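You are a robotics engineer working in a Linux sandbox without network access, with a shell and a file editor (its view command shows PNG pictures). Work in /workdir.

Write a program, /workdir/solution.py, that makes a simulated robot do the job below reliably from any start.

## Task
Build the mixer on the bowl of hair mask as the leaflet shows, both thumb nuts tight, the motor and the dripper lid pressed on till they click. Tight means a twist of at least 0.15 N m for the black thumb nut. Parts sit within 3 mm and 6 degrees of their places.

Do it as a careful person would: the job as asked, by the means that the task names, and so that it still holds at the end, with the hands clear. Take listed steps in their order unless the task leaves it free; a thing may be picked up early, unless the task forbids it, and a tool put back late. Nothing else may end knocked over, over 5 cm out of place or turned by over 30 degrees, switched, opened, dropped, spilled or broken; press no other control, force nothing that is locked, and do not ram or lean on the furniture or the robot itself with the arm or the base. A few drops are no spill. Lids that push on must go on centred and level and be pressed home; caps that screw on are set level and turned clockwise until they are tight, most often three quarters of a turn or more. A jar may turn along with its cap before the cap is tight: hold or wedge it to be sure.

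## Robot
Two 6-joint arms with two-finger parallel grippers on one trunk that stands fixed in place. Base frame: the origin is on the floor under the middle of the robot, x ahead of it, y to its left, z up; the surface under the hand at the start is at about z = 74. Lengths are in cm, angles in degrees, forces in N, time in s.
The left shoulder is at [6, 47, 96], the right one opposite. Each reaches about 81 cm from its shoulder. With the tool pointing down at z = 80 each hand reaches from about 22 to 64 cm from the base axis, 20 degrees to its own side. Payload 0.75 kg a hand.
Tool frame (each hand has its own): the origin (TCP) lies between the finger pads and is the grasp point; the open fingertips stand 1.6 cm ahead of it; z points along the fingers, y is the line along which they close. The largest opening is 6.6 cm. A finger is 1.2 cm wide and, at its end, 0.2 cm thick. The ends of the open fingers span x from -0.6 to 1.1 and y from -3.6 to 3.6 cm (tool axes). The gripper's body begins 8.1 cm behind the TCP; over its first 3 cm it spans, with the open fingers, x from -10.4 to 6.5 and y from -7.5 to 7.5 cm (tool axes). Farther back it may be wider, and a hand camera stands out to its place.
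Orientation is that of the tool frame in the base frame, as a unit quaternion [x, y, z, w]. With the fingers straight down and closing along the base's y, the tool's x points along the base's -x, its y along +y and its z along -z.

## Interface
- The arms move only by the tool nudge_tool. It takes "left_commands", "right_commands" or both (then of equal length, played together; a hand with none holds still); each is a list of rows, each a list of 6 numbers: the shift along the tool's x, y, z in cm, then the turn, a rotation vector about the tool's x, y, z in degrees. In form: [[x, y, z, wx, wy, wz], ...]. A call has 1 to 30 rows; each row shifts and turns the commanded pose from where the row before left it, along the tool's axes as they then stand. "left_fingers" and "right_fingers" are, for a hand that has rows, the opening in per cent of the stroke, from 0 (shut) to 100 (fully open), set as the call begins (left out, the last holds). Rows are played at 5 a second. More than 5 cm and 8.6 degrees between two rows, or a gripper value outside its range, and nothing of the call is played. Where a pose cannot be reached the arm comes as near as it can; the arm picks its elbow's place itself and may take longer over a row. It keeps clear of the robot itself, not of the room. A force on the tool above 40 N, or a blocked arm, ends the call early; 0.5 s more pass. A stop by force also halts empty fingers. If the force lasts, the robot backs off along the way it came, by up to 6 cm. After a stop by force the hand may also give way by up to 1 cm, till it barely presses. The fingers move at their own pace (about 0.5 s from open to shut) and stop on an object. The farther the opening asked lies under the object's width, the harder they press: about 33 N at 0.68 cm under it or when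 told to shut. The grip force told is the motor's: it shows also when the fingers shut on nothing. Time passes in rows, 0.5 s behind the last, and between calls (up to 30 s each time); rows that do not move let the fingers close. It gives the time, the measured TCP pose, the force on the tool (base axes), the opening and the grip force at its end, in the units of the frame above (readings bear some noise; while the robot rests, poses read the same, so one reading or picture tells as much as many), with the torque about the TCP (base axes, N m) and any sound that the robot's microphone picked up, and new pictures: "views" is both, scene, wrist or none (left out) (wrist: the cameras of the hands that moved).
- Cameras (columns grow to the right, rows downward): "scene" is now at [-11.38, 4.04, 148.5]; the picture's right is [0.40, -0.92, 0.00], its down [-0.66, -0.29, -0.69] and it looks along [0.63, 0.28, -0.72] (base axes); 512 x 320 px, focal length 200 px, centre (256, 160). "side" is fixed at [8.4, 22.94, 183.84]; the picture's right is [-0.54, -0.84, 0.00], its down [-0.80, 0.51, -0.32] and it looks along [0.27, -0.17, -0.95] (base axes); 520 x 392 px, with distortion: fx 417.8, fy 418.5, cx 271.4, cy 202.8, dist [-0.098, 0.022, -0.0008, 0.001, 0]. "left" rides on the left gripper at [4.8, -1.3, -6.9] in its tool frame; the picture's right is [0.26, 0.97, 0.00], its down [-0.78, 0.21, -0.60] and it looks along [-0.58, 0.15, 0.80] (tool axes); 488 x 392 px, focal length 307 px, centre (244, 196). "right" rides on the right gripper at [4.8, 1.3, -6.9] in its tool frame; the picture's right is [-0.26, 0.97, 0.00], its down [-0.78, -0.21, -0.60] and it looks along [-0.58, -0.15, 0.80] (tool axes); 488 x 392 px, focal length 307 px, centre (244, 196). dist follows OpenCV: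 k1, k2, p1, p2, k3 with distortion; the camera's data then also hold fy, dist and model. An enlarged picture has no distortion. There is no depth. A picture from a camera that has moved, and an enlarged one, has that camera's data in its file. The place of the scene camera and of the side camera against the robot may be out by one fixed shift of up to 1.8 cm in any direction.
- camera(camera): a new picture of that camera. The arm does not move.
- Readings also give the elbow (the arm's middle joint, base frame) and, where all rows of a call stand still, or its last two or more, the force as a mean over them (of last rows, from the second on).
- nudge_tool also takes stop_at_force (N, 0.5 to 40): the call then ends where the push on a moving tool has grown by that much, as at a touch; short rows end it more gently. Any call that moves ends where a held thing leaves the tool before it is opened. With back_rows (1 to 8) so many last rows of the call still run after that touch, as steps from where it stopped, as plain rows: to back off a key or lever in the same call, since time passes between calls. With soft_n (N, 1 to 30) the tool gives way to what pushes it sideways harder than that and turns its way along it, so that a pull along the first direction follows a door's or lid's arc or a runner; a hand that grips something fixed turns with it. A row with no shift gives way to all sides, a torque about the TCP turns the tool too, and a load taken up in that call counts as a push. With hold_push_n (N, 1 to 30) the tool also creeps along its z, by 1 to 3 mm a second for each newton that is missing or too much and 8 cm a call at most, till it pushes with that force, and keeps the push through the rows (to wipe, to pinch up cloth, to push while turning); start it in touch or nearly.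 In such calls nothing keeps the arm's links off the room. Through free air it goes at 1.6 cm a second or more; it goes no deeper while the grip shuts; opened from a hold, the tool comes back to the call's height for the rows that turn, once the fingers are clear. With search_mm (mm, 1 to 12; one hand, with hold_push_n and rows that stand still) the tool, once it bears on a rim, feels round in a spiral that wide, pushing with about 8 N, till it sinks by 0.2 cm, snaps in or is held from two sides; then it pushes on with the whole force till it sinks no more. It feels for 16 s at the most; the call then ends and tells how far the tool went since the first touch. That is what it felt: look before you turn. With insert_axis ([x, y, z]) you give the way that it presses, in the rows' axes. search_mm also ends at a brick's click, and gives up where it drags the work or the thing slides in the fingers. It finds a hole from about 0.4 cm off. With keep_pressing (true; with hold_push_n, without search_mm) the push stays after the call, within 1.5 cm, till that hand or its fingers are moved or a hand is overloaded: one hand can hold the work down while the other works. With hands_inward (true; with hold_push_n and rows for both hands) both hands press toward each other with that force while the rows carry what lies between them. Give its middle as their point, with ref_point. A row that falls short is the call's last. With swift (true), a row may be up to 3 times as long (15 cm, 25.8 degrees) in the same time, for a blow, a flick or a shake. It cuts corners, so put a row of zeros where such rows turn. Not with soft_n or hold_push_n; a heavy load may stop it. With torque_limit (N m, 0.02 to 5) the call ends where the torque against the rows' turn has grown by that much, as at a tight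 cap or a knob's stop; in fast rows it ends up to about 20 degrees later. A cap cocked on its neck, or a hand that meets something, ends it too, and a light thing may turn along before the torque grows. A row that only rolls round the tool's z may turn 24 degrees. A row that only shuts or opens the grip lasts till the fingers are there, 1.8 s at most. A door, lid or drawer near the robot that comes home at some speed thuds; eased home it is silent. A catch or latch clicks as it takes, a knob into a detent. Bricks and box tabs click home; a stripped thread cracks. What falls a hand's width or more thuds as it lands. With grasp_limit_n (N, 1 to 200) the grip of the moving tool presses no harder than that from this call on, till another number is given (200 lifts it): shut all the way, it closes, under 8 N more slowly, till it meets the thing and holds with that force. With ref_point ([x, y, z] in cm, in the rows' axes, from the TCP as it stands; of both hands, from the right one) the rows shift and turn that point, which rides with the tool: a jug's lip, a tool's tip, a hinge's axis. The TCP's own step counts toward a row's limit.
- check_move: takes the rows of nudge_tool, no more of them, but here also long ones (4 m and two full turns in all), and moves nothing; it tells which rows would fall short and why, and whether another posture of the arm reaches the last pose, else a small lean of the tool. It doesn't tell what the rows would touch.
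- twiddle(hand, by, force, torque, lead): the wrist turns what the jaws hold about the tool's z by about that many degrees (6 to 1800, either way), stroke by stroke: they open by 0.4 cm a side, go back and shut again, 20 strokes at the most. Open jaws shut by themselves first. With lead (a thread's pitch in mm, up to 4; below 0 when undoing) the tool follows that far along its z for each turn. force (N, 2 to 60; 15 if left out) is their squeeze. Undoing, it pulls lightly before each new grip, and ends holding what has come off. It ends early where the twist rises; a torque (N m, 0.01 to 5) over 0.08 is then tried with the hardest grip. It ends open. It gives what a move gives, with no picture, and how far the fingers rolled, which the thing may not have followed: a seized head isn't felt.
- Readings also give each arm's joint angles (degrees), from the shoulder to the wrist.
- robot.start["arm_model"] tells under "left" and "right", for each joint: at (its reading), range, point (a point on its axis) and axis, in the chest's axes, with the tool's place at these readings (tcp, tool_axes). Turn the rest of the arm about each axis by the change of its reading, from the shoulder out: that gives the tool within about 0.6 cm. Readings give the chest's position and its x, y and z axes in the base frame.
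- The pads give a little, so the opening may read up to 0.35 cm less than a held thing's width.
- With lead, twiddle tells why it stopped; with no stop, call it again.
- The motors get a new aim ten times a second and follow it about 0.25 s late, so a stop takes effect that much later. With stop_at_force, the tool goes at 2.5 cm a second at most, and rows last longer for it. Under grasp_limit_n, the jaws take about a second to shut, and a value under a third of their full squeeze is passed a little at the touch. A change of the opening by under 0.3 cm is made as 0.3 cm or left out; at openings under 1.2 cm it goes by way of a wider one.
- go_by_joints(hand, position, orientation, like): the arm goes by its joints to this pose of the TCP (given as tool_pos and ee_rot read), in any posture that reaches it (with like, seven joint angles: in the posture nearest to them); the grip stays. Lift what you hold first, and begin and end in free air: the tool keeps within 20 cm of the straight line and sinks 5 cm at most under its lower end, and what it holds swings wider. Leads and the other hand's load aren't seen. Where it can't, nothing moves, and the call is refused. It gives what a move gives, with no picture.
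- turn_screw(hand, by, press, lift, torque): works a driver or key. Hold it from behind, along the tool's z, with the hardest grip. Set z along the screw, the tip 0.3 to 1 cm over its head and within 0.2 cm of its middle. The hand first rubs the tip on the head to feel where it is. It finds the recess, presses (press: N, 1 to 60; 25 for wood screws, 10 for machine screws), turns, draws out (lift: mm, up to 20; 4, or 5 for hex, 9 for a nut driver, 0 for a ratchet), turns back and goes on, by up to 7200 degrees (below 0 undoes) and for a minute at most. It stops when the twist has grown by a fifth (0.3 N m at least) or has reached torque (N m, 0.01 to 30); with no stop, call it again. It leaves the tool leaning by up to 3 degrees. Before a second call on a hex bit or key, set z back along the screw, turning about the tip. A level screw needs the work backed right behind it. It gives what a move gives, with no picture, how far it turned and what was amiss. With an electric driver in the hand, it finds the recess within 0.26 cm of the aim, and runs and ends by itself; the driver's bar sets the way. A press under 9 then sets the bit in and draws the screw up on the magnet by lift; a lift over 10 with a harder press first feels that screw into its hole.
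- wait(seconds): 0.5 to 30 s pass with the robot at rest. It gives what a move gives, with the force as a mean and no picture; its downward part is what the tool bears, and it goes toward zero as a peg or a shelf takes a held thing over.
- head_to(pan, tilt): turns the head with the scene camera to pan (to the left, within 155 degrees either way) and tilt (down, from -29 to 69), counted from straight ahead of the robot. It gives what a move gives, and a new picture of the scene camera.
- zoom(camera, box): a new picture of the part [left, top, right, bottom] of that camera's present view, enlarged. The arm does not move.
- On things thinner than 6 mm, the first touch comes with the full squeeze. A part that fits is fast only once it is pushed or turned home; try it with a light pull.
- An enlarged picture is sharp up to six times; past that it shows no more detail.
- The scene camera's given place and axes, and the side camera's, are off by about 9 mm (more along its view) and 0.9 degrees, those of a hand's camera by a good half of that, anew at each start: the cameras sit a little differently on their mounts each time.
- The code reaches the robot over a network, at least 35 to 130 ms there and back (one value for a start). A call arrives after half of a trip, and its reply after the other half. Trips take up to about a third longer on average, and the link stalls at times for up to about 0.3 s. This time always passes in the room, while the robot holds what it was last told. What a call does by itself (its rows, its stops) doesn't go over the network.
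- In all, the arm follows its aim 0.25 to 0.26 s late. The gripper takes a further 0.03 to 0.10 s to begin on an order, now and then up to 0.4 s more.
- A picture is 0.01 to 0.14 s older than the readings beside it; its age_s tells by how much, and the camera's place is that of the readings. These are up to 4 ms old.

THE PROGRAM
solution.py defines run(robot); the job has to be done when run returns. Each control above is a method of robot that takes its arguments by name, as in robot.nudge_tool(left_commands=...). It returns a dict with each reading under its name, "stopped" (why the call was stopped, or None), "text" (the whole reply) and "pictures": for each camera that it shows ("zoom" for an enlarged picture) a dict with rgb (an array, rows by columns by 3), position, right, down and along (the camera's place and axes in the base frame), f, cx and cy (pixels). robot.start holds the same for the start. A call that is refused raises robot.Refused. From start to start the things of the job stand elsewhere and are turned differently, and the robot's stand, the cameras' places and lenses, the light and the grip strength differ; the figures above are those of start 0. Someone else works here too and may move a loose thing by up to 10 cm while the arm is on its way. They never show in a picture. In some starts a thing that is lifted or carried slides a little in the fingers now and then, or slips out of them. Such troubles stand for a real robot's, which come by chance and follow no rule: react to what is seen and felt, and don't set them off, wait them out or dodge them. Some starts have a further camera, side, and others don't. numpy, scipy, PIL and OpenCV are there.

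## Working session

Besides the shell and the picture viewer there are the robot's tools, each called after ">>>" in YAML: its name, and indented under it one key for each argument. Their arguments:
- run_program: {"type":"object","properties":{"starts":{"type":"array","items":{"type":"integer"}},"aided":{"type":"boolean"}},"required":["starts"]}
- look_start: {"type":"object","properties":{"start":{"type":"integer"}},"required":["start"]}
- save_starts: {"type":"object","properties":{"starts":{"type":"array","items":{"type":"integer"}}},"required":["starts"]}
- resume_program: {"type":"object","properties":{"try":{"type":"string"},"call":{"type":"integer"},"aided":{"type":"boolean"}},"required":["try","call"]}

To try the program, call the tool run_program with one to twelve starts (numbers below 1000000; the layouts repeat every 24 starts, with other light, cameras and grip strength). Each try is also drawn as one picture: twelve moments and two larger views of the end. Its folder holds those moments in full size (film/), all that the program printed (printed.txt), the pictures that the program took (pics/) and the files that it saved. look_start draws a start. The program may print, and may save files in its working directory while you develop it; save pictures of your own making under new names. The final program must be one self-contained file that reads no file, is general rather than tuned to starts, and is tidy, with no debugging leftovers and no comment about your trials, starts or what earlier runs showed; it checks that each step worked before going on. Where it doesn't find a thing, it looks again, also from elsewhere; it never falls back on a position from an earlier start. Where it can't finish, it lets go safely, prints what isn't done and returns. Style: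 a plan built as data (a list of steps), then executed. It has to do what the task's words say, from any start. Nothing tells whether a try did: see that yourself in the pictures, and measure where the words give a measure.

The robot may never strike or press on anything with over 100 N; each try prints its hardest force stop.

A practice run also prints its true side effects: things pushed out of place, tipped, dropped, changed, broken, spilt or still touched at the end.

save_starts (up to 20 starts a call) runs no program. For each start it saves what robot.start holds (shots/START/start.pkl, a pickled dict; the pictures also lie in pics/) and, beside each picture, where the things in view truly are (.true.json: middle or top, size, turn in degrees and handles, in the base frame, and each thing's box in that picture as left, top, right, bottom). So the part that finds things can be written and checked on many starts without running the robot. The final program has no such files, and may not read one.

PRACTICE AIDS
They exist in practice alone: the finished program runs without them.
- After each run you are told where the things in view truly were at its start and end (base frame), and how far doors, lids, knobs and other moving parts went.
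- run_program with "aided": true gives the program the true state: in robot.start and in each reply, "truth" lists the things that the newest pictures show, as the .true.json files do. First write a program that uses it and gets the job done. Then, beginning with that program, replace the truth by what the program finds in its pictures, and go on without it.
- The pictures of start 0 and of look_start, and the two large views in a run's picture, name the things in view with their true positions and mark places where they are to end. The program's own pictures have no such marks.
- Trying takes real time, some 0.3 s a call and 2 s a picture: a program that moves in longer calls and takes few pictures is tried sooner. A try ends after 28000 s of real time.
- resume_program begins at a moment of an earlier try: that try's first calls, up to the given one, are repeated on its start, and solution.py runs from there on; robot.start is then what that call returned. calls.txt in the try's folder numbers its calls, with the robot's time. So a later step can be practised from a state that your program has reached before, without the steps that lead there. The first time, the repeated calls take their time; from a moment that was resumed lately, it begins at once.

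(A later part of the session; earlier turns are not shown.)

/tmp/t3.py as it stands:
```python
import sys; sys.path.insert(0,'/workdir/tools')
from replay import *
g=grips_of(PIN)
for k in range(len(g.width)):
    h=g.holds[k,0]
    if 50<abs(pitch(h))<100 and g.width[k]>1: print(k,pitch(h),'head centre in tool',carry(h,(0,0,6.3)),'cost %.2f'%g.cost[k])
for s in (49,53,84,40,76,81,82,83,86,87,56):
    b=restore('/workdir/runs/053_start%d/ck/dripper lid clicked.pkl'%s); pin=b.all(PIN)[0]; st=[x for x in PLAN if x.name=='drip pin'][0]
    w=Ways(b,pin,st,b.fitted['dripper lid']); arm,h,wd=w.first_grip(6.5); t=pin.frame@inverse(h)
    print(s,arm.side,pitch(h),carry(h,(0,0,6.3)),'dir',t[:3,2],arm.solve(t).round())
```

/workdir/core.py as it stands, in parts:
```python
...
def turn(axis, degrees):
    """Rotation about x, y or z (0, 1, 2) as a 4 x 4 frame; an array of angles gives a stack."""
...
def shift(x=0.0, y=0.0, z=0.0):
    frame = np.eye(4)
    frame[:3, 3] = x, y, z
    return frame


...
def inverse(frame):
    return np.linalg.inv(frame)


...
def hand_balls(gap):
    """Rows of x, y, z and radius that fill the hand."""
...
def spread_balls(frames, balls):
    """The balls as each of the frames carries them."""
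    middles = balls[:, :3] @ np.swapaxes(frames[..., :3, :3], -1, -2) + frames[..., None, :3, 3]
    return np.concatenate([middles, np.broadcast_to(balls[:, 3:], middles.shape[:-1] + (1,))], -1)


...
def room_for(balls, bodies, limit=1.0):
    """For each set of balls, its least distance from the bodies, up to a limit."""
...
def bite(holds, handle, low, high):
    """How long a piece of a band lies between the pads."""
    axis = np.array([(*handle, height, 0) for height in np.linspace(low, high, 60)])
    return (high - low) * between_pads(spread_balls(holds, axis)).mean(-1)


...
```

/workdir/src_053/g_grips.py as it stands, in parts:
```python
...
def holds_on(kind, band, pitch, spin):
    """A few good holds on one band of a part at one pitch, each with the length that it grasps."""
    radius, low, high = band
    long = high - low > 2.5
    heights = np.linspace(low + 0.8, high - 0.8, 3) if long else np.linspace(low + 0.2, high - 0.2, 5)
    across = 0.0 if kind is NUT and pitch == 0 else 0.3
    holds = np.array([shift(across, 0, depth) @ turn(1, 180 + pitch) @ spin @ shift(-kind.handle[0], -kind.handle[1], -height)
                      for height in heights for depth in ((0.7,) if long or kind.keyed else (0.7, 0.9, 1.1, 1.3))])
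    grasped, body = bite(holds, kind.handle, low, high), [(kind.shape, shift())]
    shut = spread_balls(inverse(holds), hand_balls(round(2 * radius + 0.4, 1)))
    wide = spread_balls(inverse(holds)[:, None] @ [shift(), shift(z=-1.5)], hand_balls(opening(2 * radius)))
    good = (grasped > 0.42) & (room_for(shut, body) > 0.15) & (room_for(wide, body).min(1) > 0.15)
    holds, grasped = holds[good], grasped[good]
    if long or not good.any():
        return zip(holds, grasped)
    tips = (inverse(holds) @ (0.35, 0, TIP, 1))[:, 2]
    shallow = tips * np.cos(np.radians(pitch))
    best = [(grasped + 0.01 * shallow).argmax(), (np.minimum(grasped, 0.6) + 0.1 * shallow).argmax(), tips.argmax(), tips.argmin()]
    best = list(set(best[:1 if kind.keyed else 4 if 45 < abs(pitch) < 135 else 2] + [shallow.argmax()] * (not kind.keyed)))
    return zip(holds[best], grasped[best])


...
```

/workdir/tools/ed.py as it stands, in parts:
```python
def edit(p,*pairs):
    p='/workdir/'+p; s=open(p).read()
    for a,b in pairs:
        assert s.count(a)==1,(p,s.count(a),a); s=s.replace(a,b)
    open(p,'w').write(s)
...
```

```bash
cd /workdir && cat src/h_table.py
```

```text
# ---------------------------------------------------------------- the bench: what stands where, and looking at it

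PICTURE = np.array([488.0, 392.0])
WRIST_FOCUS = 306.6
PARKED = {"left": (-20, -15, 100, 0, 85), "right": (-5, -15, 100, 0, 85)}
SAFE_Z = 87.0   # above all loose parts, wherever they may have got to
STIRS = ((0.05, 1.0), (0.3, 4.0), (1.0, 12.0), (2.2, 28.0))
TABLE = (Shape(box((20, 130), (-120, 130), (60, TABLE_Z))), shift())


class Bench:
    def __init__(self, robot):
        self.robot, self.belief = robot, Belief()
        self.left, self.right = self.arms = [Arm(robot, self.belief, side) for side in ("left", "right")]
        self.left.mate, self.right.mate = self.right, self.left
        picture = robot.head_to(pan=12, tilt=50)["pictures"]["scene"]
        self.head = Node(self.belief, None, camera_frame(picture), doubt((1.3, 1.3, 1.5), 0.9))
        self.things = [Thing(self.belief, kind) for kind in STOCK]
        self.boards, self.bowl = self.all(*BOARDS), self.all(BOWL)[0]
        self.fitted, self.done, self.clutter, self.dragged = {"bowl": self.bowl}, set(), [], False

    def all(self, *kinds):
        return [thing for thing in self.things if thing.kind in kinds]

    def bodies(self, *without):
        """Everything that a hand must keep clear of, but for what the hands carry."""
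        return [t.body for t in self.things if t not in without and t.root.parent not in self.arms] + [TABLE] + self.clutter

    def kin(self, thing):
        return [t for t in self.things if t is not thing and t.root is thing.root]

    def screens(self, thing):
        return [arm.body for arm in self.arms] + [t.screen for t in self.things if t is not thing and not t.missing]

    def over_board(self, points):
        """How far within a board's edge each point lies; negative beside the boards."""
        inside = [PLANK.hull.max(0)[:2] - np.abs(carry(inverse(board.frame), points)[:, :2]) for board in self.boards]
        return np.max(np.min(inside, -1), 0)

    # looking

    def overview(self):
        """One large picture of the bench, pieced together from enlarged ones of the scene camera."""
        wide = View(self.robot.camera(camera="scene")["pictures"]["scene"], self.head.frame)
        self.clutter = clutter_in(wide)
        corners = np.clip(wide.project(list(product((23, 78), (-44, 74), (TABLE_Z, 84)))), 0, wide.size)
        tile = np.array([16, 10]) * round(wide.f / 36)
        counts = np.minimum(np.ceil(np.ptp(corners, axis=0) / tile).astype(int), wide.size // tile)
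        first = np.clip((corners.min(0) + corners.max(0) - counts * tile) / 2, 0, wide.size - counts * tile).astype(int)

        def enlarged(corner):
            picture = self.robot.zoom(camera="scene", box=np.r_[corner, corner + tile].tolist())["pictures"]["zoom"]
            rgb, (x, y) = np.asarray(picture["rgb"]), corner
            wanted, given = (cv2.GaussianBlur(part.astype(np.float32) + 4, (0, 0), 5) for part in (
                wide.rgb[y:y + tile[1], x:x + tile[0]], cv2.resize(rgb, tile.tolist(), interpolation=cv2.INTER_AREA)))
            return dict(picture, rgb=np.clip(rgb * cv2.resize(wanted / given, rgb.shape[1::-1]), 0, 255).astype(np.uint8))

        tiles = [[enlarged(first + tile * (i, j)) for i in range(counts[0])] for j in range(counts[1])]
        return View(dict(tiles[0][0], rgb=np.vstack([np.hstack([t["rgb"] for t in row]) for row in tiles])), self.head.frame)

    def snap(self, arm, things=(), most=5.0):
        """A picture from the hand's camera, enlarged so far that the things still fit in."""
        middle, half = PICTURE / 2, PICTURE / 2
        if things:
            pixels = []
            for thing in things:
                local = carry(inverse(arm.camera.frame) @ thing.frame, thing.kind.shape.hull)
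                most = min(most, max(thing.kind.finest * local[:, 2].mean() / WRIST_FOCUS, 1))
                unsure = self.unsureness(arm.camera, thing, thing.centre)[1]
                margin = 6 + 2.5 * np.sqrt(np.trace(unsure[:3, :3]) / 2) * WRIST_FOCUS / max(local[:, 2].min(), 4)
                flat = local[:, :2] / np.maximum(local[:, 2:], 1) * WRIST_FOCUS + PICTURE / 2
                pixels += [flat.min(0) - margin, flat.max(0) + margin]
            low, high = np.clip([np.min(pixels, 0), np.max(pixels, 0)], 0, PICTURE)
            half = PICTURE / 2 * np.clip(((high - low) / PICTURE).max(), 1 / most, 1)
            middle = np.clip((low + high) / 2, half, PICTURE - half)
        picture = self.robot.zoom(camera=arm.side, box=np.r_[middle - half, middle + half].tolist())["pictures"]["zoom"]
        arm.note_picture(picture)
        return View(picture, arm.camera.frame)

    def unsureness(self, camera, node, pivot, across=np.inf):
        """How a node moves against a camera with the belief's figures, and the covariance of that.

        The fewer pixels the node spans, the less its size in the picture tells about its distance."""
        slopes = node.motion(pivot) - camera.motion(pivot)
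        ray = pivot - camera.frame[:3, 3]
        jitter = doubt((0.015, 0.015, (0.004 + 1.2 / across) * length(ray)), 0.15, rotation_of(turn_between(UP, ray)))
        return slopes, slopes @ self.belief.cov @ slopes.T + jitter

    def match(self, view, kind, frame, unsure):
        """The best fit of a part's edges within its uncertainty."""
        shape, firm = kind.shape, np.linalg.inv(unsure)
        axis, scale = frame[:3, 2], view.scale(carry(frame, shape.centre))
        sideways = np.sqrt(np.linalg.eigvalsh(view.frame[:3, :2].T @ unsure[:3, :3] @ view.frame[:3, :2])[-1])
        spin = np.sqrt(axis @ unsure[3:, 3:] @ axis)
        lean = np.sqrt(max(np.trace(unsure[3:, 3:]) - spin ** 2, 0) / 2)
        pace = min(kind.period / 3, 40 / shape.half[0]) if kind.period else 360
        count = int(min(2.5 * spin, kind.period / 2) / pace + 0.4)
        starts = [frame @ turn(2, k * pace) for k in range(-count, count + 1)]
        if lean > 8:
            leans = np.vstack([np.zeros((1, 2))] + [ring(15 * k, 6 * k) for k in range(1, int(lean / 7.5) + 1)])
            starts = [nudged(start, np.r_[0, 0, 0, frame[:3, :2] @ way], carry(frame, shape.centre)) for start in starts for way in leans]
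        ray = carry(frame, shape.centre) - view.eye
        deep, swell = np.sqrt(unit(ray) @ unsure[:3, :3] @ unit(ray)), 6 * length(ray) / (shape.radius * scale)
        count = int(min(2.5 * deep / swell, 3))
        starts = [shift(*unit(ray) * k * max(swell, 0.8 * deep)) @ start for start in starts for k in range(-count, count + 1)]
        if 2.5 * sideways * scale > 8 or len(starts) > 5:
            stride = 2 if sideways * scale < 30 else 4
            starts = [found for _, found in sorted((view.slide(shape, start, 3 * sideways * scale, stride) for start in starts),
                                                   key=lambda slid: -slid[0])[:3]] + [frame]
        loose = scale * (min(sideways, 0.1) + np.radians(min(lean, 6)) * shape.radius + 0.01 * np.sqrt(np.trace(unsure[:3, :3])) * shape.radius)
        reaches = (20, 14, 8, 5, 3, 2) if loose > 10 else (12, 8, 4, 2) if loose > 4 else (7, 4, 2)
        fits = [fit_edges([view], shape, start, firm, reaches, frame) for start in starts]
        if loose > 4:
            fits.append(fit_edges([view], shape, frame, firm, (6, 4, 2)))
        expected = view.outline(shape, frame)[3].sum()
        for fit in fits:
            fit.score *= min(fit.seen / (0.7 * expected + 1), 1)
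        away = [difference(fit.frame, frame, shape.centre) for fit in fits]
        return max(zip(fits, away), key=lambda pair: pair[0].score - 0.004 * pair[1] @ firm @ pair[1])[0]

    def measure(self, camera, view, thing, least=0.33):
        """Finds a thing in a picture and takes that into the belief.

        Gives the score of the match, 0 if the thing isn't there, and None where too little of it can be seen."""
        view.frame, view.screens = camera.frame, self.screens(thing)
        scale = view.scale(thing.centre)
        slopes, unsure = self.unsureness(camera, thing, thing.centre, 2 * thing.kind.shape.radius * scale)
        if thing.missing or view.outline(*thing.body)[3].sum() < 12 + min(0.6 * scale * np.sqrt(np.trace(unsure[:3, :3])), 30):
            return None
        fit = self.match(view, thing.kind, thing.frame, unsure)
        step = difference(fit.frame, thing.frame, thing.kind.shape.centre)
        surprise = step @ np.linalg.solve(unsure, step)
        if fit.score - 0.003 * max(surprise - 12, 0) < least or surprise > 60:
            return 0 if fit.seen > 60 else None
        self.belief.absorb(slopes, unsure, step, fit.spread)
        return fit.score - 0.002 * surprise

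    def measure_fingers(self, arm, view):
        """The fingers in a picture tell how the camera sits on the hand."""
        shape, view.frame, view.screens = fingertips(round(arm.gap, 2)), arm.camera.frame, []
        slopes, unsure = self.unsureness(arm.camera, arm, carry(arm.frame, shape.centre))
        fit = self.match(view, Kind("fingers", shape), arm.frame, unsure)
        if fit.score > 0.52:
            self.belief.absorb(slopes, unsure, difference(fit.frame, arm.frame, shape.centre), fit.spread)

    def find(self, camera, view, thing):
        """Measures a thing that may have moved, a little or else a good deal. The farther, the better it has to match."""
        thing.stir(*STIRS[0])
        outcomes = [(0, self.belief.state())]
        for level, stir in enumerate(STIRS):
            with self.belief.trial():
                if level:
                    thing.stir(*stir)
                score = self.measure(camera, view, thing, 0.21 + 0.055 * level)
                if score and thing.out_of_pads:
                    score = 0
                if score is None and len(outcomes) == 1:
                    return None
                if score:
                    outcomes.append((score - 0.055 * level, self.belief.state()))
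            if score and score > 0.42:
                break
        score, state = max(outcomes, key=lambda outcome: outcome[0])
        self.belief.go_back(state)
        return score

    def look(self, arm, thing, kin=(), most=5.0):
        """Takes a picture of a thing and gives what find gives. Its kin are measured too, and may vouch for it."""
        view = self.snap(arm, [thing], most)
        found = self.find(arm.camera, view, thing)
        vouched = [self.measure(arm.camera, view, other) for other in kin]
        return found or (None if any(vouched) else found)

    # moving about

    def swept(self, arm, postures, gap):
        """For each posture, balls that fill the arm, its hand and its load."""
        balls = hand_balls(round(max(arm.gap, gap or 0), 1))
        if arm.load:
            balls = np.vstack([balls, spread_balls(arm.load.local, filling_of(arm.load.kind))])
        return np.concatenate([spread_balls(arm.tool_at(postures), balls), arm.limb_balls(postures)], -2)

    def clearance(self, arm, postures, gap=None, limit=3.0, without=()):
        """For each posture, how far the arm, its hand and its load stay from everything."""
        balls = self.swept(arm, postures, gap)
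        others = [arm.mate.body] + ([arm.mate.load.body] if arm.mate.load else [])
        limbs = arm.mate.limb_balls(arm.mate.joints)
        large = balls[..., balls.reshape(-1, balls.shape[-2], 4)[0, :, 3] > 2, None, :]
        apart = (np.linalg.norm(large[..., :3] - limbs[:, :3], axis=-1) - large[..., 3] - limbs[:, 3]).min((-1, -2))
        return np.minimum(room_for(balls, self.bodies(*without) + others, limit), apart)

    def route(self, arm, goal, gap=None):
        """Postures to pass on the way to a goal posture, and by how much that way falls short of a safe distance."""
        options = []
        for first, last in sorted(product((0, 6, 12, 20, 28), repeat=2), key=sum):
            corners = np.array([arm.joints, arm.raised(arm.joints, first), arm.raised(goal, last), goal])
            if np.isfinite(strain(corners[1:3][[first > 0, last > 0]])).all():
                counts = [int(np.abs(b - a) @ (0.5, 0.5, 0.4, 0.15, 0.2, 0.08)) + 1 for a, b in zip(corners, corners[1:])]
                way = np.vstack([np.linspace(a, b, n, endpoint=False) for a, b, n in zip(corners, corners[1:], counts)] + [goal])
                room, tips = self.clearance(arm, way, gap), arm.tool_at(way)[:, :3, 3]
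                ends = [room[k] + 0.25 * np.linalg.norm(tips - tips[k], axis=1) - 0.2 for k in (0, -1)]
                low = lowest(self.swept(arm, way, gap))
                floors = [low[k] + np.linalg.norm((tips - tips[k])[:, :2], axis=1) - 4 for k in (0, -1)]
                dip = min(0.1 * (np.minimum(np.minimum(*floors), SAFE_Z - 1) - low).max(), 0.5)
                options.append((max((np.minimum(np.minimum(*ends), 2.5) - room).max(), dip), corners[1:]))
                if options[-1][0] <= 0:
                    break
        short, corners = min(options, key=lambda option: option[0])
        return corners, short

    def travel(self, arm, goal, gap=None, pace=1.2):
        """Takes the arm to a posture by a free way."""
        arm.anchor()
        corners, short = self.route(arm, goal, gap)
        if short > 1.5:
            raise Mishap(f"no free way for the {arm.side} arm")
        arm.parent.loosen(0.35 * abs(overhang(goal) - overhang(arm.joints)), 0)
        if arm.follow(corners, pace, 2, gap=gap):
            raise Mishap(f"the {arm.side} arm was stopped on its way")

    def park(self, arm):
        goal = np.r_[PARKED[arm.side], np.clip(arm.joints[5], -90, 90)]
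        if np.abs(arm.joints - goal)[:3].max() > 5:
            self.travel(arm, goal)

    def vantages(self, arm, point, distance, elevation=90):
        """Postures from which the hand's camera sees a point from about an elevation, the easiest first."""
        tools = np.array([turn(2, heading) @ turn(1, 180 + tilt) @ turn(2, roll - heading) for tilt in (0, 15, 30, 45, 60)
                          for heading in range(0, 360, 45 if tilt else 360) for roll in range(0, 360, 30)])
        sight = carry(arm.lens, distance * unit(np.array([0, -0.25, 1])))
        tools[:, :3, 3] = point - tools[:, :3, :3] @ sight
        back = unit((tools @ arm.lens)[:, :3, 3] - point)
        low = np.maximum(SAFE_Z - lowest(spread_balls(tools, hand_balls(STROKE))), 0)
        tools[:, :3, 3] += back * (low / np.maximum(back[:, 2], 0.3))[:, None]
        postures = arm.solve(tools)
        cost = strain(postures) + low / 20 + np.abs(postures - arm.joints)[:, 3:].max(1) / 400
        cost += (360 / elevation * (np.sin(np.radians(elevation)) - back[:, 2])) ** 2 / 4
        order = np.argsort(cost)[:min(np.isfinite(cost).sum(), 120)]
        return postures[order][self.clearance(arm, postures[order], STROKE, 4.0) > 3.5]

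    def tour(self, arm, point, distance, count, elevation=90):
        """Takes the hand's camera to see a point, each time from another side."""
        options = self.vantages(arm, point, distance, elevation)
        sights = unit((arm.tool_at(options) @ arm.lens)[:, :3, 3] - point)
        cost = np.linspace(0, 90 / elevation, len(options))
        for _ in range(min(count, len(options))):
            best = cost.argmin()
            self.travel(arm, options[best], STROKE)
            yield
            cost += 3 * np.maximum(1 - np.linalg.norm(sights - sights[best], axis=1) / 0.6, 0)
            cost += np.abs(options - options[best]).max(1) / 150

    def inspect(self, arm, thing, views=1, least=0.0):
        """Measures a thing and its kin from above, and from other sides if need be."""
        seen = 0
        for _ in self.tour(arm, thing.centre, 15 + thing.kind.shape.radius, views + 2):
            seen += (self.look(arm, thing, self.kin(thing), 4.0 if seen else 2.0) or 0) > least
            if seen == views:
                break
        if not seen:
            raise Lost(thing)
```

```bash
cd /workdir && time python3 /tmp/t3.py; cat tools/replay.py | head -60
```

```text
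14 -90 head centre in tool [0.31 0.   0.7 ] cost 0.34
15 -90 head centre in tool [0.88 0.   0.7 ] cost 1.41
16 -90 head centre in tool [-0.25  0.    0.7 ] cost 1.19
17 -75 head centre in tool [0.31 0.   0.7 ] cost 0.33
18 -75 head centre in tool [0.86 0.   0.55] cost 1.19
19 -75 head centre in tool [-0.23  0.    1.44] cost 2.75
20 -60 head centre in tool [0.31 0.   0.69] cost 0.31
21 -60 head centre in tool [0.8  0.   0.41] cost 0.76
22 -60 head centre in tool [-0.18  0.    1.58] cost 2.75
42 60 head centre in tool [-0.2   0.    0.41] cost 0.45
43 60 head centre in tool [0.78 0.   1.58] cost 2.02
44 60 head centre in tool [0.04 0.   0.55] cost 0.28
45 75 head centre in tool [0.29 0.   0.7 ] cost 0.34
46 75 head centre in tool [-0.26  0.    0.55] cost 0.81
47 75 head centre in tool [0.83 0.   1.44] cost 2.23
48 90 head centre in tool [0.29 0.   0.7 ] cost 0.34
49 90 head centre in tool [-0.28  0.    0.7 ] cost 1.19
50 90 head centre in tool [0.85 0.   0.7 ] cost 1.41
49 right -75 [-0.23  0.    1.44] dir [-0.    0.97 -0.26] [13. 57. 77. 84. 71. 50.]
53 right -75 [-0.23  0.    1.44] dir [-0.    0.97 -0.26] [15. 60. 70. 88. 70. 54.]
84 right -75 [-0.23  0.    1.44] dir [ 0.25  0.93 -0.26] [ 7. 56. 79. 89. 66. 51.]
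40 right -30 [0.02 0.   1.58] dir [-0.13  0.48 -0.87] [26. 57. 49. 28. 72. 90.]
76 right -75 [-0.23  0.    1.44] dir [ 0.18  0.95 -0.26] [ 9. 61. 67. 88. 66. 52.]
81 right -30 [0.02 0.   1.58] dir [-0.14  0.48 -0.87] [23. 50. 61. 25. 70. 80.]
82 right -60 [-0.18  0.    1.58] dir [-0.    0.87 -0.5 ] [12. 60. 58. 67. 68. 69.]
83 right -60 [-0.18  0.    1.58] dir [ 0.4  -0.77 -0.5 ] [ 41.  57.  64. -58.  85. -54.]
86 right -30 [0.02 0.   1.58] dir [ 0.36 -0.35 -0.87] [ 40.  52.  57. -27.  72. -84.]
87 right 30 [0.57 0.   1.58] dir [ 0.43  0.25 -0.87] [29. 45. 71. -2. 33. -1.]
56 right 30 [0.57 0.   1.58] dir [ 0.16  0.47 -0.87] [ 28.  54.  53.  24.  52. -58.]
"""Offline helpers: recorded pictures of a run by call number."""
import sys,os; sys.path.insert(0,'/workdir'); os.chdir('/tmp')
from harness import *
import harness
from PIL import Image
harness.log=lambda *a: print(*a)
def pictures(run):
    calls=[int(l.split()[0]) for l in open('/workdir/runs/%s/calls.txt'%run) if l.split()[-1]=='zoom']
    files=sorted(glob.glob('/workdir/runs/%s/pics/*_zoom.png'%run),key=lambda f:int(os.path.basename(f).split('_')[0]))
    return dict(zip(calls[::-1],files[::-1]))
def picture(f): return dict(json.load(open(f[:-3]+'json')),rgb=np.array(Image.open(f).convert('RGB')))
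def feed(b,run,calls):
    P=pictures(run); q=list(calls)
    def snap(arm,things=(),most=5.0):
        p=picture(P[q.pop(0)]); arm.note_picture(p); return View(p,arm.camera.frame)
    b.snap=snap; b.tour=lambda arm,point,d,count,e=90: iter(range(count))
real	0m7.659s
user	0m8.552s
sys	0m0.275s
```

```bash
cd /workdir && cat > /tmp/t4.py <<'E'
import sys; sys.path.insert(0,'/workdir/tools')
from replay import *
kind=PIN; radius,low,high=kind.bands[0]
cap=[(CAP.shape,shift(z=5.52-1.5))]
for pitch in (-90,-75,-60,-45,-30,-15,0,15,30,45,60):
    print('pitch',pitch)
    for height in np.linspace(low+0.2,high-0.2,5):
        row=''
        for depth in (0.7,0.9,1.1,1.3):
            h=shift(0.3,0,depth)@turn(1,180+pitch)@shift(0,0,-height)
            g=bite(h[None],kind.handle,low,high)[0]
            r=min(room_for(spread_balls(inverse(h)[None],hand_balls(w)),cap)[0] for w in (1.5,2.5))
            row+='  g%.2f r%5.2f'%(g,r)
        print('  h %.2f'%height,row)
E
python3 /tmp/t4.py
```

```text
pitch -90
  h 5.72   g0.89 r-0.76  g0.84 r-0.76  g0.82 r-0.76  g0.77 r-0.71
  h 6.00   g1.17 r-0.66  g1.12 r-0.62  g1.10 r-0.48  g1.05 r-0.48
  h 6.29   g1.43 r-0.38  g1.30 r-0.38  g1.20 r-0.38  g1.10 r-0.33
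  h 6.57   g1.22 r-0.22  g1.17 r-0.10  g1.10 r-0.10  g1.02 r-0.09
  h 6.85   g0.94 r 0.00  g0.89 r 0.08  g0.82 r 0.18  g0.74 r 0.19
pitch -75
  h 5.72   g0.94 r-0.64  g0.92 r-0.57  g0.87 r-0.52  g0.82 r-0.46
  h 6.00   g1.22 r-0.39  g1.17 r-0.33  g1.15 r-0.28  g1.10 r-0.18
  h 6.29   g1.45 r-0.10  g1.33 r-0.05  g1.22 r 0.00  g1.12 r 0.09
  h 6.57   g1.20 r 0.18  g1.12 r 0.23  g1.05 r 0.28  g0.99 r 0.36
  h 6.85   g0.92 r 0.46  g0.84 r 0.51  g0.79 r 0.57  g0.71 r 0.63
pitch -60
  h 5.72   g1.10 r-0.66  g1.05 r-0.56  g0.99 r-0.46  g0.94 r-0.36
  h 6.00   g1.38 r-0.38  g1.33 r-0.28  g1.28 r-0.18  g1.22 r-0.08
  h 6.29   g1.48 r-0.09  g1.40 r 0.01  g1.35 r 0.11  g1.25 r 0.21
  h 6.57   g1.20 r 0.19  g1.12 r 0.29  g1.07 r 0.39  g0.99 r 0.49
  h 6.85   g0.92 r 0.47  g0.87 r 0.57  g0.79 r 0.67  g0.71 r 0.77
pitch -45
  h 5.72   g1.40 r-0.72  g1.33 r-0.63  g1.28 r-0.49  g1.20 r-0.34
  h 6.00   g1.53 r-0.49  g1.53 r-0.35  g1.53 r-0.20  g1.40 r-0.06
  h 6.29   g1.53 r-0.20  g1.48 r-0.06  g1.40 r 0.08  g1.17 r 0.22
  h 6.57   g1.28 r 0.08  g1.20 r 0.22  g1.12 r 0.36  g0.89 r 0.50
  h 6.85   g0.99 r 0.36  g0.92 r 0.50  g0.84 r 0.64  g0.61 r 0.79
pitch -30
  h 5.72   g1.20 r-0.73  g1.40 r-0.65  g1.53 r-0.47  g1.53 r-0.30
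  h 6.00   g1.45 r-0.54  g1.53 r-0.36  g1.53 r-0.19  g1.38 r-0.02
  h 6.29   g1.53 r-0.26  g1.53 r-0.08  g1.33 r 0.09  g1.10 r 0.26
  h 6.57   g1.40 r 0.03  g1.28 r 0.20  g1.05 r 0.37  g0.82 r 0.55
  h 6.85   g1.12 r 0.31  g0.99 r 0.48  g0.77 r 0.66  g0.54 r 0.83
pitch -15
  h 5.72   g1.10 r-0.70  g1.30 r-0.62  g1.50 r-0.42  g1.53 r-0.23
  h 6.00   g1.35 r-0.53  g1.53 r-0.33  g1.53 r-0.14  g1.33 r 0.05
  h 6.29   g1.53 r-0.24  g1.48 r-0.05  g1.28 r 0.14  g1.07 r 0.34
  h 6.57   g1.40 r 0.04  g1.20 r 0.23  g0.99 r 0.42  g0.79 r 0.62
  h 6.85   g1.12 r 0.32  g0.92 r 0.51  g0.71 r 0.71  g0.51 r 0.90
pitch 0
  h 5.72   g1.05 r-0.74  g1.25 r-0.54  g1.45 r-0.34  g1.53 r-0.14
  h 6.00   g1.33 r-0.45  g1.53 r-0.25  g1.53 r-0.05  g1.33 r 0.15
  h 6.29   g1.53 r-0.17  g1.45 r 0.03  g1.25 r 0.23  g1.05 r 0.43
  h 6.57   g1.35 r 0.11  g1.17 r 0.31  g0.97 r 0.51  g0.77 r 0.71
  h 6.85   g1.10 r 0.39  g0.89 r 0.59  g0.69 r 0.79  g0.48 r 0.99
pitch 15
  h 5.72   g1.10 r-0.71  g1.30 r-0.63  g1.50 r-0.44  g1.53 r-0.25
  h 6.00   g1.35 r-0.54  g1.53 r-0.35  g1.53 r-0.16  g1.33 r 0.04
  h 6.29   g1.53 r-0.26  g1.48 r-0.07  g1.28 r 0.13  g1.07 r 0.32
  h 6.57   g1.40 r 0.02  g1.20 r 0.21  g0.99 r 0.41  g0.79 r 0.60
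  h 6.85   g1.12 r 0.30  g0.92 r 0.50  g0.71 r 0.69  g0.51 r 0.88
pitch 30
  h 5.72   g1.20 r-0.74  g1.40 r-0.67  g1.53 r-0.51  g1.53 r-0.33
  h 6.00   g1.45 r-0.57  g1.53 r-0.40  g1.53 r-0.22  g1.38 r-0.05
  h 6.29   g1.53 r-0.29  g1.53 r-0.12  g1.33 r 0.06  g1.10 r 0.23
  h 6.57   g1.50 r-0.01  g1.28 r 0.17  g1.05 r 0.34  g0.82 r 0.51
  h 6.85   g1.22 r 0.28  g0.99 r 0.45  g0.77 r 0.62  g0.54 r 0.80
pitch 45
  h 5.72   g1.40 r-0.74  g1.53 r-0.67  g1.53 r-0.53  g1.38 r-0.39
  h 6.00   g1.53 r-0.53  g1.53 r-0.39  g1.53 r-0.25  g1.45 r-0.11
  h 6.29   g1.53 r-0.25  g1.50 r-0.11  g1.45 r 0.03  g1.17 r 0.17
  h 6.57   g1.28 r 0.03  g1.25 r 0.17  g1.17 r 0.31  g0.89 r 0.46
  h 6.85   g0.99 r 0.31  g0.97 r 0.46  g0.89 r 0.60  g0.61 r 0.74
pitch 60
  h 5.72   g1.30 r-0.71  g1.20 r-0.61  g1.10 r-0.51  g0.99 r-0.41
  h 6.00   g1.53 r-0.43  g1.48 r-0.33  g1.38 r-0.23  g1.28 r-0.13
  h 6.29   g1.45 r-0.15  g1.43 r-0.05  g1.38 r 0.05  g1.33 r 0.15
  h 6.57   g1.20 r 0.13  g1.15 r 0.23  g1.10 r 0.33  g1.05 r 0.43
  h 6.85   g0.92 r 0.42  g0.87 r 0.52  g0.82 r 0.62  g0.79 r 0.72
```

```bash
cd /workdir && cat tools/ed.py && python3 - <<'E'
import sys; sys.path.insert(0,'/workdir/tools')
from ed import edit
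edit('/workdir/src/g_grips.py',
("""    shallow = tips * np.cos(np.radians(pitch))
    best = [(grasped + 0.01 * shallow).argmax(), (np.minimum(grasped, 0.6) + 0.1 * shallow).argmax(), tips.argmax(), tips.argmin()]
""","""    shallow, enough = tips * np.cos(np.radians(pitch)), 0.9 if kind.slender else 0.6
    best = [(grasped + 0.01 * shallow).argmax(), (np.minimum(grasped, enough) + 0.1 * shallow).argmax(), tips.argmax(), tips.argmin()]
"""))
E
python3 tools/build.py; python3 /tmp/t3.py | tail -11
```

```text
def edit(p,*pairs):
    p='/workdir/'+p; s=open(p).read()
    for a,b in pairs:
        assert s.count(a)==1,(p,s.count(a),a); s=s.replace(a,b)
    open(p,'w').write(s)
def between(p,a,b,new):
    p='/workdir/'+p; s=open(p).read(); i=s.index(a); j=s.index(b,i) if b else len(s)
    open(p,'w').write(s[:i]+new+s[j:])
49 right -75 [-0.23  0.    1.44] dir [-0.    0.97 -0.26] [13. 57. 77. 84. 71. 50.]
53 right -75 [-0.23  0.    1.44] dir [-0.    0.97 -0.26] [15. 60. 70. 88. 70. 54.]
84 right -75 [-0.23  0.    1.44] dir [ 0.25  0.93 -0.26] [ 7. 56. 79. 89. 66. 51.]
40 right -30 [0.02 0.   1.58] dir [-0.13  0.48 -0.87] [26. 57. 49. 28. 72. 90.]
76 right -75 [-0.23  0.    1.44] dir [ 0.18  0.95 -0.26] [ 9. 61. 67. 88. 66. 52.]
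81 right -30 [0.02 0.   1.58] dir [-0.14  0.48 -0.87] [23. 50. 61. 25. 70. 80.]
82 right -60 [-0.18  0.    1.58] dir [-0.    0.87 -0.5 ] [12. 60. 58. 67. 68. 69.]
83 right -60 [-0.18  0.    1.58] dir [ 0.4  -0.77 -0.5 ] [ 41.  57.  64. -58.  85. -54.]
86 right -30 [0.02 0.   1.58] dir [ 0.36 -0.35 -0.87] [ 40.  52.  57. -27.  72. -84.]
87 right 30 [0.57 0.   1.58] dir [ 0.43  0.25 -0.87] [29. 45. 71. -2. 33. -1.]
56 right 30 [0.57 0.   1.58] dir [ 0.16  0.47 -0.87] [ 28.  54.  53.  24.  52. -58.]Traceback (most recent call last):
  File "<stdin>", line 3, in <module>
  File "/workdir/tools/ed.py", line 2, in edit
    p='/workdir/'+p; s=open(p).read()
                       ~~~~^^^
FileNotFoundError: [Errno 2] No such file or directory: '/workdir//workdir/src/g_grips.py'
```

```bash
cd /workdir && cat harness.py; cat dev_wrapper.py; cat tools/res.sh; cat tools/mis.sh; cat tools/seg.sh
```

```text
"""Development wrappers: logging, overlays, checkpoints."""
import sys,os,time,pickle,io,json,glob
sys.path.insert(0,'/workdir')
import core
from core import *
np.set_printoptions(precision=2,suppress=True,linewidth=200)
KINDS={k.name:k for k in vars(core).values() if isinstance(k,Kind)}
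TRUE={'mixer bowl':BOWL,'bowl lid':LID,'wire beater':BEATER,'grey bush':BUSH,'orange gear':ORANGE,'blue gear':BLUE,'gear cover':COVER,'black thumb nut':NUT,'cordless motor':MOTOR,'oil dripper':DRIPPER,'dripper lid':CAP,'red drip pin':PIN}
class S: n=0; robot=None; out=None; truth=[]; pic=0; save="runs" in os.getcwd(); t0=time.time()
def log(*a):
    if S.out is None: S.out=open('log.txt','w')
    print("%4d"%S.n,*a,file=S.out,flush=True)
S.seen={}
core.print=lambda *a: (log('MISHAP',*a),print(*a))
S.nuts=None
def watch(truth):
    lid=[t for t in truth if t['name']=='bowl lid']; nuts=[t for t in truth if t['name']=='black thumb nut' and 87.4<t['centre'][2]<87.75]
    if lid and nuts:
        now=[round(float(wrap(t['yaw']-lid[0]['yaw']))) for t in nuts]
        if S.nuts is None or len(now)!=len(S.nuts) or max(abs(wrap(a-b)) for a,b in zip(now,S.nuts))>1.5: log('    nuts on lid',now); S.nuts=now
    for t in truth:
        if t['name'] in ('cordless motor','mixer bowl','oil dripper','dripper lid','red drip pin','gear cover','bowl lid','blue gear'):
            o=S.seen.get(t['name'])
            if o is None or length(np.subtract(o['centre'],t['centre']))>0.25 or abs(wrap(o['yaw']-t['yaw']))>4:
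                if o is not None and o['centre'][2]<79 and t['centre'][2]<79: log('  moved',t['name'],o['centre'],o['yaw'],'->',t['centre'],t['yaw'])
                S.seen[t['name']]=t
class Spy:
    def __init__(s,robot): s.r=robot; s.start=robot.start; s.Refused=robot.Refused; S.robot=s
    def __getattr__(s,name):
        def f(**k):
            S.n+=1
            try: r=getattr(s.r,name)(**k)
            except s.Refused as e: log('REFUSED',name,str(e)[:200]); raise
            if r.get('truth'): S.truth=r['truth']+(S.truth if k.get('camera')=='scene' and name=='zoom' else []); watch(r['truth'])
            extra=[l for l in r['text'].split('\n') if l and not l.startswith(('left_','right_','left joints','right joints','time_s','chest','head pan','zoom','scene','picture','stops so far','taken'))]
            if r['stopped'] or (extra and name not in('zoom',)): log('   !',name,r['stopped'] or '',[e[:220] for e in extra if e!=r['stopped']])
            return r
        return f
def overlay(view,shape,frames,name):
    out=[view.outline(shape,T,500)[1] for T in frames]; px=np.vstack(out)
    if not len(px): return
    lo,hi=np.maximum(px.min(0)-25,0).astype(int),np.minimum(px.max(0)+25,view.size).astype(int)
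    k=400/max(hi-lo); im=cv2.resize(view.rgb[lo[1]:hi[1],lo[0]:hi[0]],None,fx=k,fy=k,interpolation=cv2.INTER_CUBIC)
    im=(255*(im/255.)**0.75).astype(np.uint8)
    for P,c in zip(out,[(255,0,255),(0,255,255)]):
        for p in P[::1 if c[0] else 3]:
            x,y=(p-lo+0.5)*k-0.5; cv2.circle(im,(int(x*8),int(y*8)),7,c,-1,cv2.LINE_AA,3)
    os.makedirs('m',exist_ok=True); cv2.imwrite('m/%04d_%s.jpg'%(S.n,name.replace(' ','')),im[::-1,::-1,::-1])
def true_of(thing):
    c=[t for t in S.truth if TRUE.get(t['name']) is thing.kind]
    return min(c,key=lambda t:length(thing.centre-t['centre'])) if c else None
def wrap_(owner,name,after=None,before=None):
    old=getattr(owner,name)
    def new(*a,**k):
        if before: before(*a,**k)
        r=old(*a,**k)
        if after: after(r,*a,**k)
        return r
    setattr(owner,name,new)
def on_match(fit,bench,view,kind,frame,unsure):
    d=difference(fit.frame,frame,kind.shape.centre)
    S.last='%s score %.2f seen %d step %s chi %.0f'%(kind.name,fit.score,fit.seen,d,d@np.linalg.solve(unsure,d))
    if kind.name=='fingers': log('  m',S.last)
    elif S.save: overlay(view,kind.shape,[fit.frame,frame],kind.name)
def on_measure(r,bench,camera,view,thing,*a):
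    if r is None: return
    t=true_of(thing)
    log('  m' if r else '  m FAIL',getattr(camera.parent,'side','head')[0],S.last,*(['true',thing.centre-t['centre'],'tilt %.1f/%d'%(tilt_of(thing.frame),t['tilt'])] if t else []))
wrap_(Bench,'match',on_match); wrap_(Bench,'measure',on_measure)
wrap_(Bench,'route',lambda r,b,arm,goal,gap=None: log(' travel',arm.side,goal.round(),'short %.1f'%r[1]))
wrap_(Arm,'settle',lambda r,arm,goal,point=(0,0,0),*a,**k: log('  settle',difference(arm.frame,goal,point)))
wrap_(Arm,'fingers',lambda r,arm,gap,**k: log('  fingers',arm.side,gap,'->',arm.gap,arm.reply[arm.side+'_grip_force']))
wrap_(core.Descent,'sink',lambda r,d,h: log('  sink to %.2f at %.2f'%(h,d.height),'aside',d.aside,'off',difference(d.arm.frame,d.tool(d.height),d.thing.local[:3,3]),'F',d.arm.reply[d.arm.side+'_force'],'gap',d.arm.gap))
def pitch(hold): return round(float(np.degrees(np.arctan2(-hold[0,2],-hold[2,2]))))
wrap_(core,'pick',before=lambda b,arm,thing,hold,width,lift: log('PICK',arm.side,thing.kind.name,'pitch',pitch(hold),'w',width,'at',thing.centre))
wrap_(core,'stage',before=lambda b,arm,frame: log('STAGE',arm.side,frame[:3,3]))
wrap_(core,'hand_over',before=lambda b,arm,o: log('PASS',arm.side,[pitch(h) for h,w in o]))
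wrap_(core.Descent,'line_up',before=lambda d: log('FIT',d.arm.side,d.step.name,'pitch',pitch(d.arm.load.local)))
wrap_(core,'put_down',before=lambda b,arm: log('PUT DOWN',arm.side))
wrap_(core,'follow_bowl',lambda r,b,v: log('FOLLOW BOWL',r,b.bowl.centre,'%.0f'%yaw_of(b.bowl.frame)))
wrap_(core,'search',before=lambda b,t: log('SEARCH',t.kind.name))
wrap_(core,'check_seat',lambda r,b,arm,t,*a: log('SEAT',t.kind.name,np.array(seat_error(t,t.parent.frame@t.seat))))
def on_look_for(r,b,camera,view,things,found):
    for thing in things:
        t=true_of(thing); sc=np.array([s.score for s in found if s.kind is thing.kind][:3])
        if thing.missing and len(things)>1 and camera is not b.head and not (sc>0.2).any(): continue
        log('  spot',thing.kind.name,*(['MISSING'] if thing.missing else [thing.centre,'tilt %d'%tilt_of(thing.frame)]+(['true',thing.centre-t['centre'],t['tilt']] if t else [])),sc)
        if thing.missing and len(things)==1 and S.save: cv2.imwrite('m/%04d_miss_%s.jpg'%(S.n,thing.kind.name.replace(' ','')),view.rgb[:,:,::-1])
wrap_(core,'look_for',on_look_for)
wrap_(core,'identify',lambda r,b,arm,t: log('IDENT',t.kind.name,t.centre,'tilt %d'%tilt_of(t.frame),*(['true',t.centre-true_of(t)['centre'],true_of(t)['tilt']] if true_of(t) else [])))
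def yaws(): return [(t['name'],t['yaw']) for t in S.truth if t['name'] in('mixer bowl','bowl lid')]
wrap_(core,'lid_askew',lambda r,b,*a: log('ASKEW %.1f bowl %.1f lid %.1f'%(r,yaw_of(b.bowl.frame),yaw_of(b.fitted['lid'].frame)),yaws()))
wrap_(core,'hook_nearer',before=lambda b,t: log('HOOK',t.kind.name,t.centre))
wrap_(core,'slide_way',lambda r,*a: log('SLIDE',r[:3,3]))
wrap_(core,'fetch_nearer',before=lambda b,t: log('FETCH NEARER',t.kind.name))
wrap_(core,'seat_error',lambda r,t,seat: log('  nut off',np.array(r)) if t.kind is NUT and t.parent in t.belief.nodes[:6] and r[1]<1 else 0)
def hook(step):
    act=step.action
    def action(b,s):
        log('STEP',s.name); act(b,s); b.done.add(s.name); checkpoint(b,s.name)
    step.action=action
for _s in PLAN: hook(_s)
def resume(robot,path,upto=None):
    robot=Spy(robot); b=restore('/workdir/runs/'+path+'.pkl'); log('undone',execute(b,PLAN[:upto])); return b
os.makedirs('m',exist_ok=True) if S.save else 0
class P(pickle.Pickler):
    def persistent_id(s,o):
        if isinstance(o,Kind): return o.name
        if isinstance(o,Spy): return 'robot'
class U(pickle.Unpickler):
    def persistent_load(s,i): return S.robot if i=='robot' else KINDS[i]
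def checkpoint(bench,tag):
    os.makedirs('ck',exist_ok=True)
    for a in bench.arms: a.reply={k:v for k,v in a.reply.items() if k!='pictures'}
    with open('ck/%s.pkl'%tag,'wb') as f: P(f).dump((bench,S.n))
    log('CHECKPOINT',tag,'call',S.n,'real %.0f cpu %.0f'%(time.time()-S.t0,time.process_time()),'robot',bench.left.reply['time_s'])
def restore(path):
    bench,S.n=U(open(path,'rb')).load(); vars(bench).setdefault('dragged','nut' in path.split('/')[-1])
    for a in bench.arms: a.droop=a.droop*(int(path.split('runs/')[1][:3])>44)
    return bench
def true_things(start):
    T={}
    for f in glob.glob('/workdir/shots/%d/pics/*.true.json'%start):
        for t in json.load(open(f))['things']: T[(t['name'],tuple(t['centre']))]=t
    return list(T.values())
def _before_follow(arm,path,*a,**k): S.f0=(arm.joints.copy(),arm.aim.copy(),arm.droop.copy())
def _after_follow(r,arm,path,pace=1.0,rest=1,free=True,**k):
    with open('servo.jsonl','a') as f: f.write(json.dumps(dict(n=S.n,side=arm.side,q0=S.f0[0].tolist(),a0=S.f0[1].tolist(),droop=S.f0[2].tolist(),path=np.array(path).tolist(),aim=arm.aim.tolist(),q=arm.joints.tolist(),free=free,pace=pace,rest=rest,load=arm.load.kind.name if arm.load else None,t=arm.reply['time_s'],stop=bool(r)))+'\n')
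def rejoin(b,run,n):
    """Arms' state as it was after call n of a run."""
    S.n=n
    for a in b.arms: a.note(S.robot.start)
    for l in open('/workdir/runs/%s/servo.jsonl'%run):
        d=json.loads(l)
        if d['n']<=n:
            a=b.left if d['side']=='left' else b.right; a.aim=np.array(d['aim']); a.droop=np.array(d['droop'])
def tr(*names): return [(t['name'][-5:],t['centre'],t['yaw'],t['tilt']) for t in S.truth if t['name'] in names and t['centre'][2]>78]
wrap_(Arm,'roll',lambda r,arm,d,*a,**k: log('  roll %.0f at %.0f T %.2f F %.0f'%(d,arm.rolled,arm.twist,arm.push),*tr('bowl lid','black thumb nut')) if d>0 else 0)
wrap_(Arm,'press',lambda r,arm,goal,way,force,*a,**k: log('  press',force,'F',arm.reply[arm.side+'_force'],'at',difference(arm.frame,goal)))
_t=core.tighten
def _tighten(arm):
    old=arm.play
    def play(*a,**k): r=old(*a,**k); log('   tighten at %.0f T %.2f F %.0f'%(arm.rolled,arm.twist,arm.push),*tr('bowl lid')); return r
    arm.play=play
    try: return _t(arm)
    finally: del arm.play
core.tighten=_tighten
def _nm(r,ways,arm):
    if r[0]!='fit' and abs(pitch(ways.thing.local))<ways.step.slant:
        sp=turn(2,np.arange(0,360,360 if ways.thing.kind.keyed else 5)); h=(ways.thing.local@sp)[None]
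        j=arm.solve(ways.base.frame@ways.step.seats[0]@inverse(h[0])); k=strain(j).argmin()
        log('  NOFIT cost %.1f'%ways.seat_costs(arm,h,np.array([arm.width])).min(),'slant %.1f'%np.degrees(np.arccos(-h[0,0,2,2])),'q',j[k].round(),'strain %.1f'%strain(j[k]),h[0,0,:3,3])
wrap_(Ways,'next_move',_nm)
wrap_(core,'put_away',before=lambda b,arm: log('PUT AWAY',arm.side))
import sys; sys.path.insert(0,'/workdir')
from harness import *
def run(robot): core.run(Spy(robot))
#!/bin/bash
# res.sh checkpoint [upto]
cat > /workdir/solution.py <<F
import sys; sys.path.insert(0,'/workdir')
from harness import *
def run(robot): resume(robot,'$1',${2:-None})
F
#!/bin/bash
for d in /workdir/runs/$1_start*; do echo "== ${d##*_}: $(grep CHECKPOINT $d/log.txt | tail -1 | cut -c1-90)"; grep -e MISHAP -e Traceback $d/log.txt | sed 's/MISHAP //; s/is not where it was thought to be/LOST/; s/ the / /g' | awk '{n=$1; $1=""; if($0==p){c++} else {if(p)printf "%s%s%s;", pn, p, (c>1?" x"c:""); p=$0; pn=n; c=1}} END{printf "%s%s%s\n", pn, p, (c>1?" x"c:"")}' | cut -c1-${W:-900}; done
#!/bin/bash
# seg.sh run start from to
grep -v -e "m fingers" -e "stops so far" /workdir/runs/$1_start$2/log.txt | awk -v a=$3 -v b=$4 '$1>=a && $1<=b' | cut -c1-${W:-170}
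```

```bash
cd /workdir && for s in 49 56 40 76 53 78 81 82 83 84 86 87; do echo == $s; grep -e ASKEW -e "STEP lid s" -e "moved mixer" runs/053_start$s/log.txt | cut -c1-140; done
```

```text
== 49
 714   moved mixer bowl [38.7, 21.0, 78.4] -114.0 -> [38.0, 20.5, 78.4] -107.0
 806 STEP lid square on the bowl
 820 ASKEW -8.7 bowl 72.1 lid 63.4 [('mixer bowl', -107.0), ('bowl lid', 63.0)]
 828   moved mixer bowl [38.0, 20.5, 78.4] -107.0 -> [38.1, 21.0, 78.4] -104.0
 836 ASKEW 1.5 bowl 68.2 lid 69.7 [('mixer bowl', -104.0), ('bowl lid', 70.0)]
1094 STEP lid still square
1102 ASKEW 0.6 bowl 69.7 lid 70.4 [('mixer bowl', -104.0), ('bowl lid', 70.0)]
== 56
  67   moved mixer bowl [56.7, 18.2, 78.4] 8.0 -> [56.5, 17.9, 78.4] 5.0
  68   moved mixer bowl [56.5, 17.9, 78.4] 5.0 -> [50.7, 21.5, 78.6] 4.0
 834 STEP lid square on the bowl
 839 ASKEW -12.0 bowl 2.8 lid 170.7 [('mixer bowl', 3.0), ('bowl lid', 171.0)]
 856 ASKEW -2.3 bowl 5.4 lid -176.9 [('mixer bowl', 3.0), ('bowl lid', -177.0)]
1115 STEP lid still square
1120 ASKEW -2.1 bowl 5.9 lid -176.2 [('mixer bowl', 3.0), ('bowl lid', -176.0)]
== 40
 732 STEP lid square on the bowl
 737 ASKEW -3.3 bowl -121.9 lid -125.2 [('mixer bowl', -120.0), ('bowl lid', -125.0)]
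 754 ASKEW -2.0 bowl -120.2 lid -122.2 [('mixer bowl', -120.0), ('bowl lid', -122.0)]
 986 STEP lid still square
 991 ASKEW -1.8 bowl -120.7 lid -122.5 [('mixer bowl', -120.0), ('bowl lid', -122.0)]
== 76
 763 STEP lid square on the bowl
 770 ASKEW -8.5 bowl 75.2 lid 66.7 [('mixer bowl', 76.0), ('bowl lid', 66.0)]
 785 ASKEW -1.8 bowl 77.0 lid 75.2 [('mixer bowl', 76.0), ('bowl lid', 75.0)]
 999 STEP lid still square
1004 ASKEW -2.0 bowl 76.5 lid 74.6 [('mixer bowl', 76.0), ('bowl lid', 75.0)]
== 53
 529   moved mixer bowl [42.7, 22.6, 78.4] 66.0 -> [42.8, 22.3, 78.4] 68.0
 871 STEP lid square on the bowl
 886 ASKEW -7.7 bowl 66.8 lid -120.9 [('mixer bowl', 68.0), ('bowl lid', -121.0)]
 910 ASKEW -0.5 bowl 67.0 lid -113.6 [('mixer bowl', 68.0), ('bowl lid', -114.0)]
1113 STEP lid still square
1127 ASKEW 1.2 bowl 66.2 lid -112.6 [('mixer bowl', 68.0), ('bowl lid', -114.0)]
== 78
 936 STEP lid square on the bowl
 941 ASKEW -8.9 bowl 55.5 lid -133.3 [('mixer bowl', 58.0), ('bowl lid', -133.0)]
 957 ASKEW -0.5 bowl 55.4 lid -125.0 [('mixer bowl', 58.0), ('bowl lid', -125.0)]
== 81
  65   moved mixer bowl [53.5, 12.5, 78.4] -173.0 -> [47.7, 16.6, 78.6] -172.0
 509   moved mixer bowl [47.7, 16.6, 78.6] -172.0 -> [47.7, 16.4, 78.4] -174.0
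 725 STEP lid square on the bowl
 740 ASKEW -10.2 bowl 4.8 lid 174.6 [('mixer bowl', -175.0), ('bowl lid', 175.0)]
 765 ASKEW -0.8 bowl 6.1 lid -174.7 [('mixer bowl', -175.0), ('bowl lid', -174.0)]
1011 STEP lid still square
1025 ASKEW -0.2 bowl 6.3 lid -174.0 [('mixer bowl', -175.0), ('bowl lid', -174.0)]
== 82
  68   moved mixer bowl [49.0, 19.0, 78.4] -17.0 -> [48.7, 18.7, 78.4] -21.0
  69   moved mixer bowl [48.7, 18.7, 78.4] -21.0 -> [47.7, 19.4, 78.5] -21.0
 736 STEP lid square on the bowl
 741 ASKEW -6.9 bowl -23.0 lid -29.9 [('mixer bowl', -22.0), ('bowl lid', -29.0)]
 756 ASKEW -2.4 bowl -20.9 lid -23.3 [('mixer bowl', -22.0), ('bowl lid', -23.0)]
 960 STEP lid still square
 965 ASKEW -1.9 bowl -21.3 lid -23.3 [('mixer bowl', -22.0), ('bowl lid', -23.0)]
== 83
 660 STEP lid square on the bowl
 665 ASKEW -9.0 bowl -94.8 lid 76.2 [('mixer bowl', 87.0), ('bowl lid', 76.0)]
 684 ASKEW -1.8 bowl -92.9 lid 85.4 [('mixer bowl', 87.0), ('bowl lid', 86.0)]
 899 STEP lid still square
 904 ASKEW -2.9 bowl -94.1 lid 83.0 [('mixer bowl', 86.0), ('bowl lid', 83.0)]
== 84
  66   moved mixer bowl [52.4, 17.6, 78.4] 1.0 -> [52.5, 18.4, 78.5] 8.0
  67   moved mixer bowl [52.5, 18.4, 78.5] 8.0 -> [49.0, 19.8, 78.6] 9.0
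 499   moved mixer bowl [49.0, 19.8, 78.6] 9.0 -> [49.2, 19.8, 78.4] 9.0
 681   moved mixer bowl [49.2, 19.8, 78.4] 9.0 -> [49.4, 20.0, 78.4] 8.0
 764 STEP lid square on the bowl
 769 ASKEW -12.5 bowl 10.1 lid -2.4 [('mixer bowl', 8.0), ('bowl lid', -2.0)]
 786 ASKEW -0.8 bowl 9.9 lid 9.1 [('mixer bowl', 8.0), ('bowl lid', 9.0)]
1034 STEP lid still square
1039 ASKEW -0.9 bowl 10.7 lid 9.8 [('mixer bowl', 8.0), ('bowl lid', 10.0)]
== 86
 724 STEP lid square on the bowl
 729 ASKEW -8.5 bowl 1.9 lid 173.4 [('mixer bowl', -177.0), ('bowl lid', 173.0)]
 745 ASKEW -1.4 bowl 2.4 lid -179.0 [('mixer bowl', -177.0), ('bowl lid', -179.0)]
 977 STEP lid still square
 985 ASKEW -3.6 bowl 2.6 lid 179.1 [('mixer bowl', -177.0), ('bowl lid', -180.0)]
== 87
  68   moved mixer bowl [52.9, 23.9, 78.4] 163.0 -> [51.8, 24.2, 78.6] 160.0
 648   moved mixer bowl [51.8, 24.2, 78.6] 160.0 -> [52.0, 24.2, 78.4] 159.0
 733 STEP lid square on the bowl
 738 ASKEW -12.0 bowl -21.5 lid 146.4 [('mixer bowl', 158.0), ('bowl lid', 146.0)]
 755 ASKEW -1.9 bowl -19.9 lid 158.2 [('mixer bowl', 158.0), ('bowl lid', 158.0)]
 999 STEP lid still square
1004 ASKEW -0.6 bowl -20.8 lid 158.6 [('mixer bowl', 158.0), ('bowl lid', 158.0)]
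```

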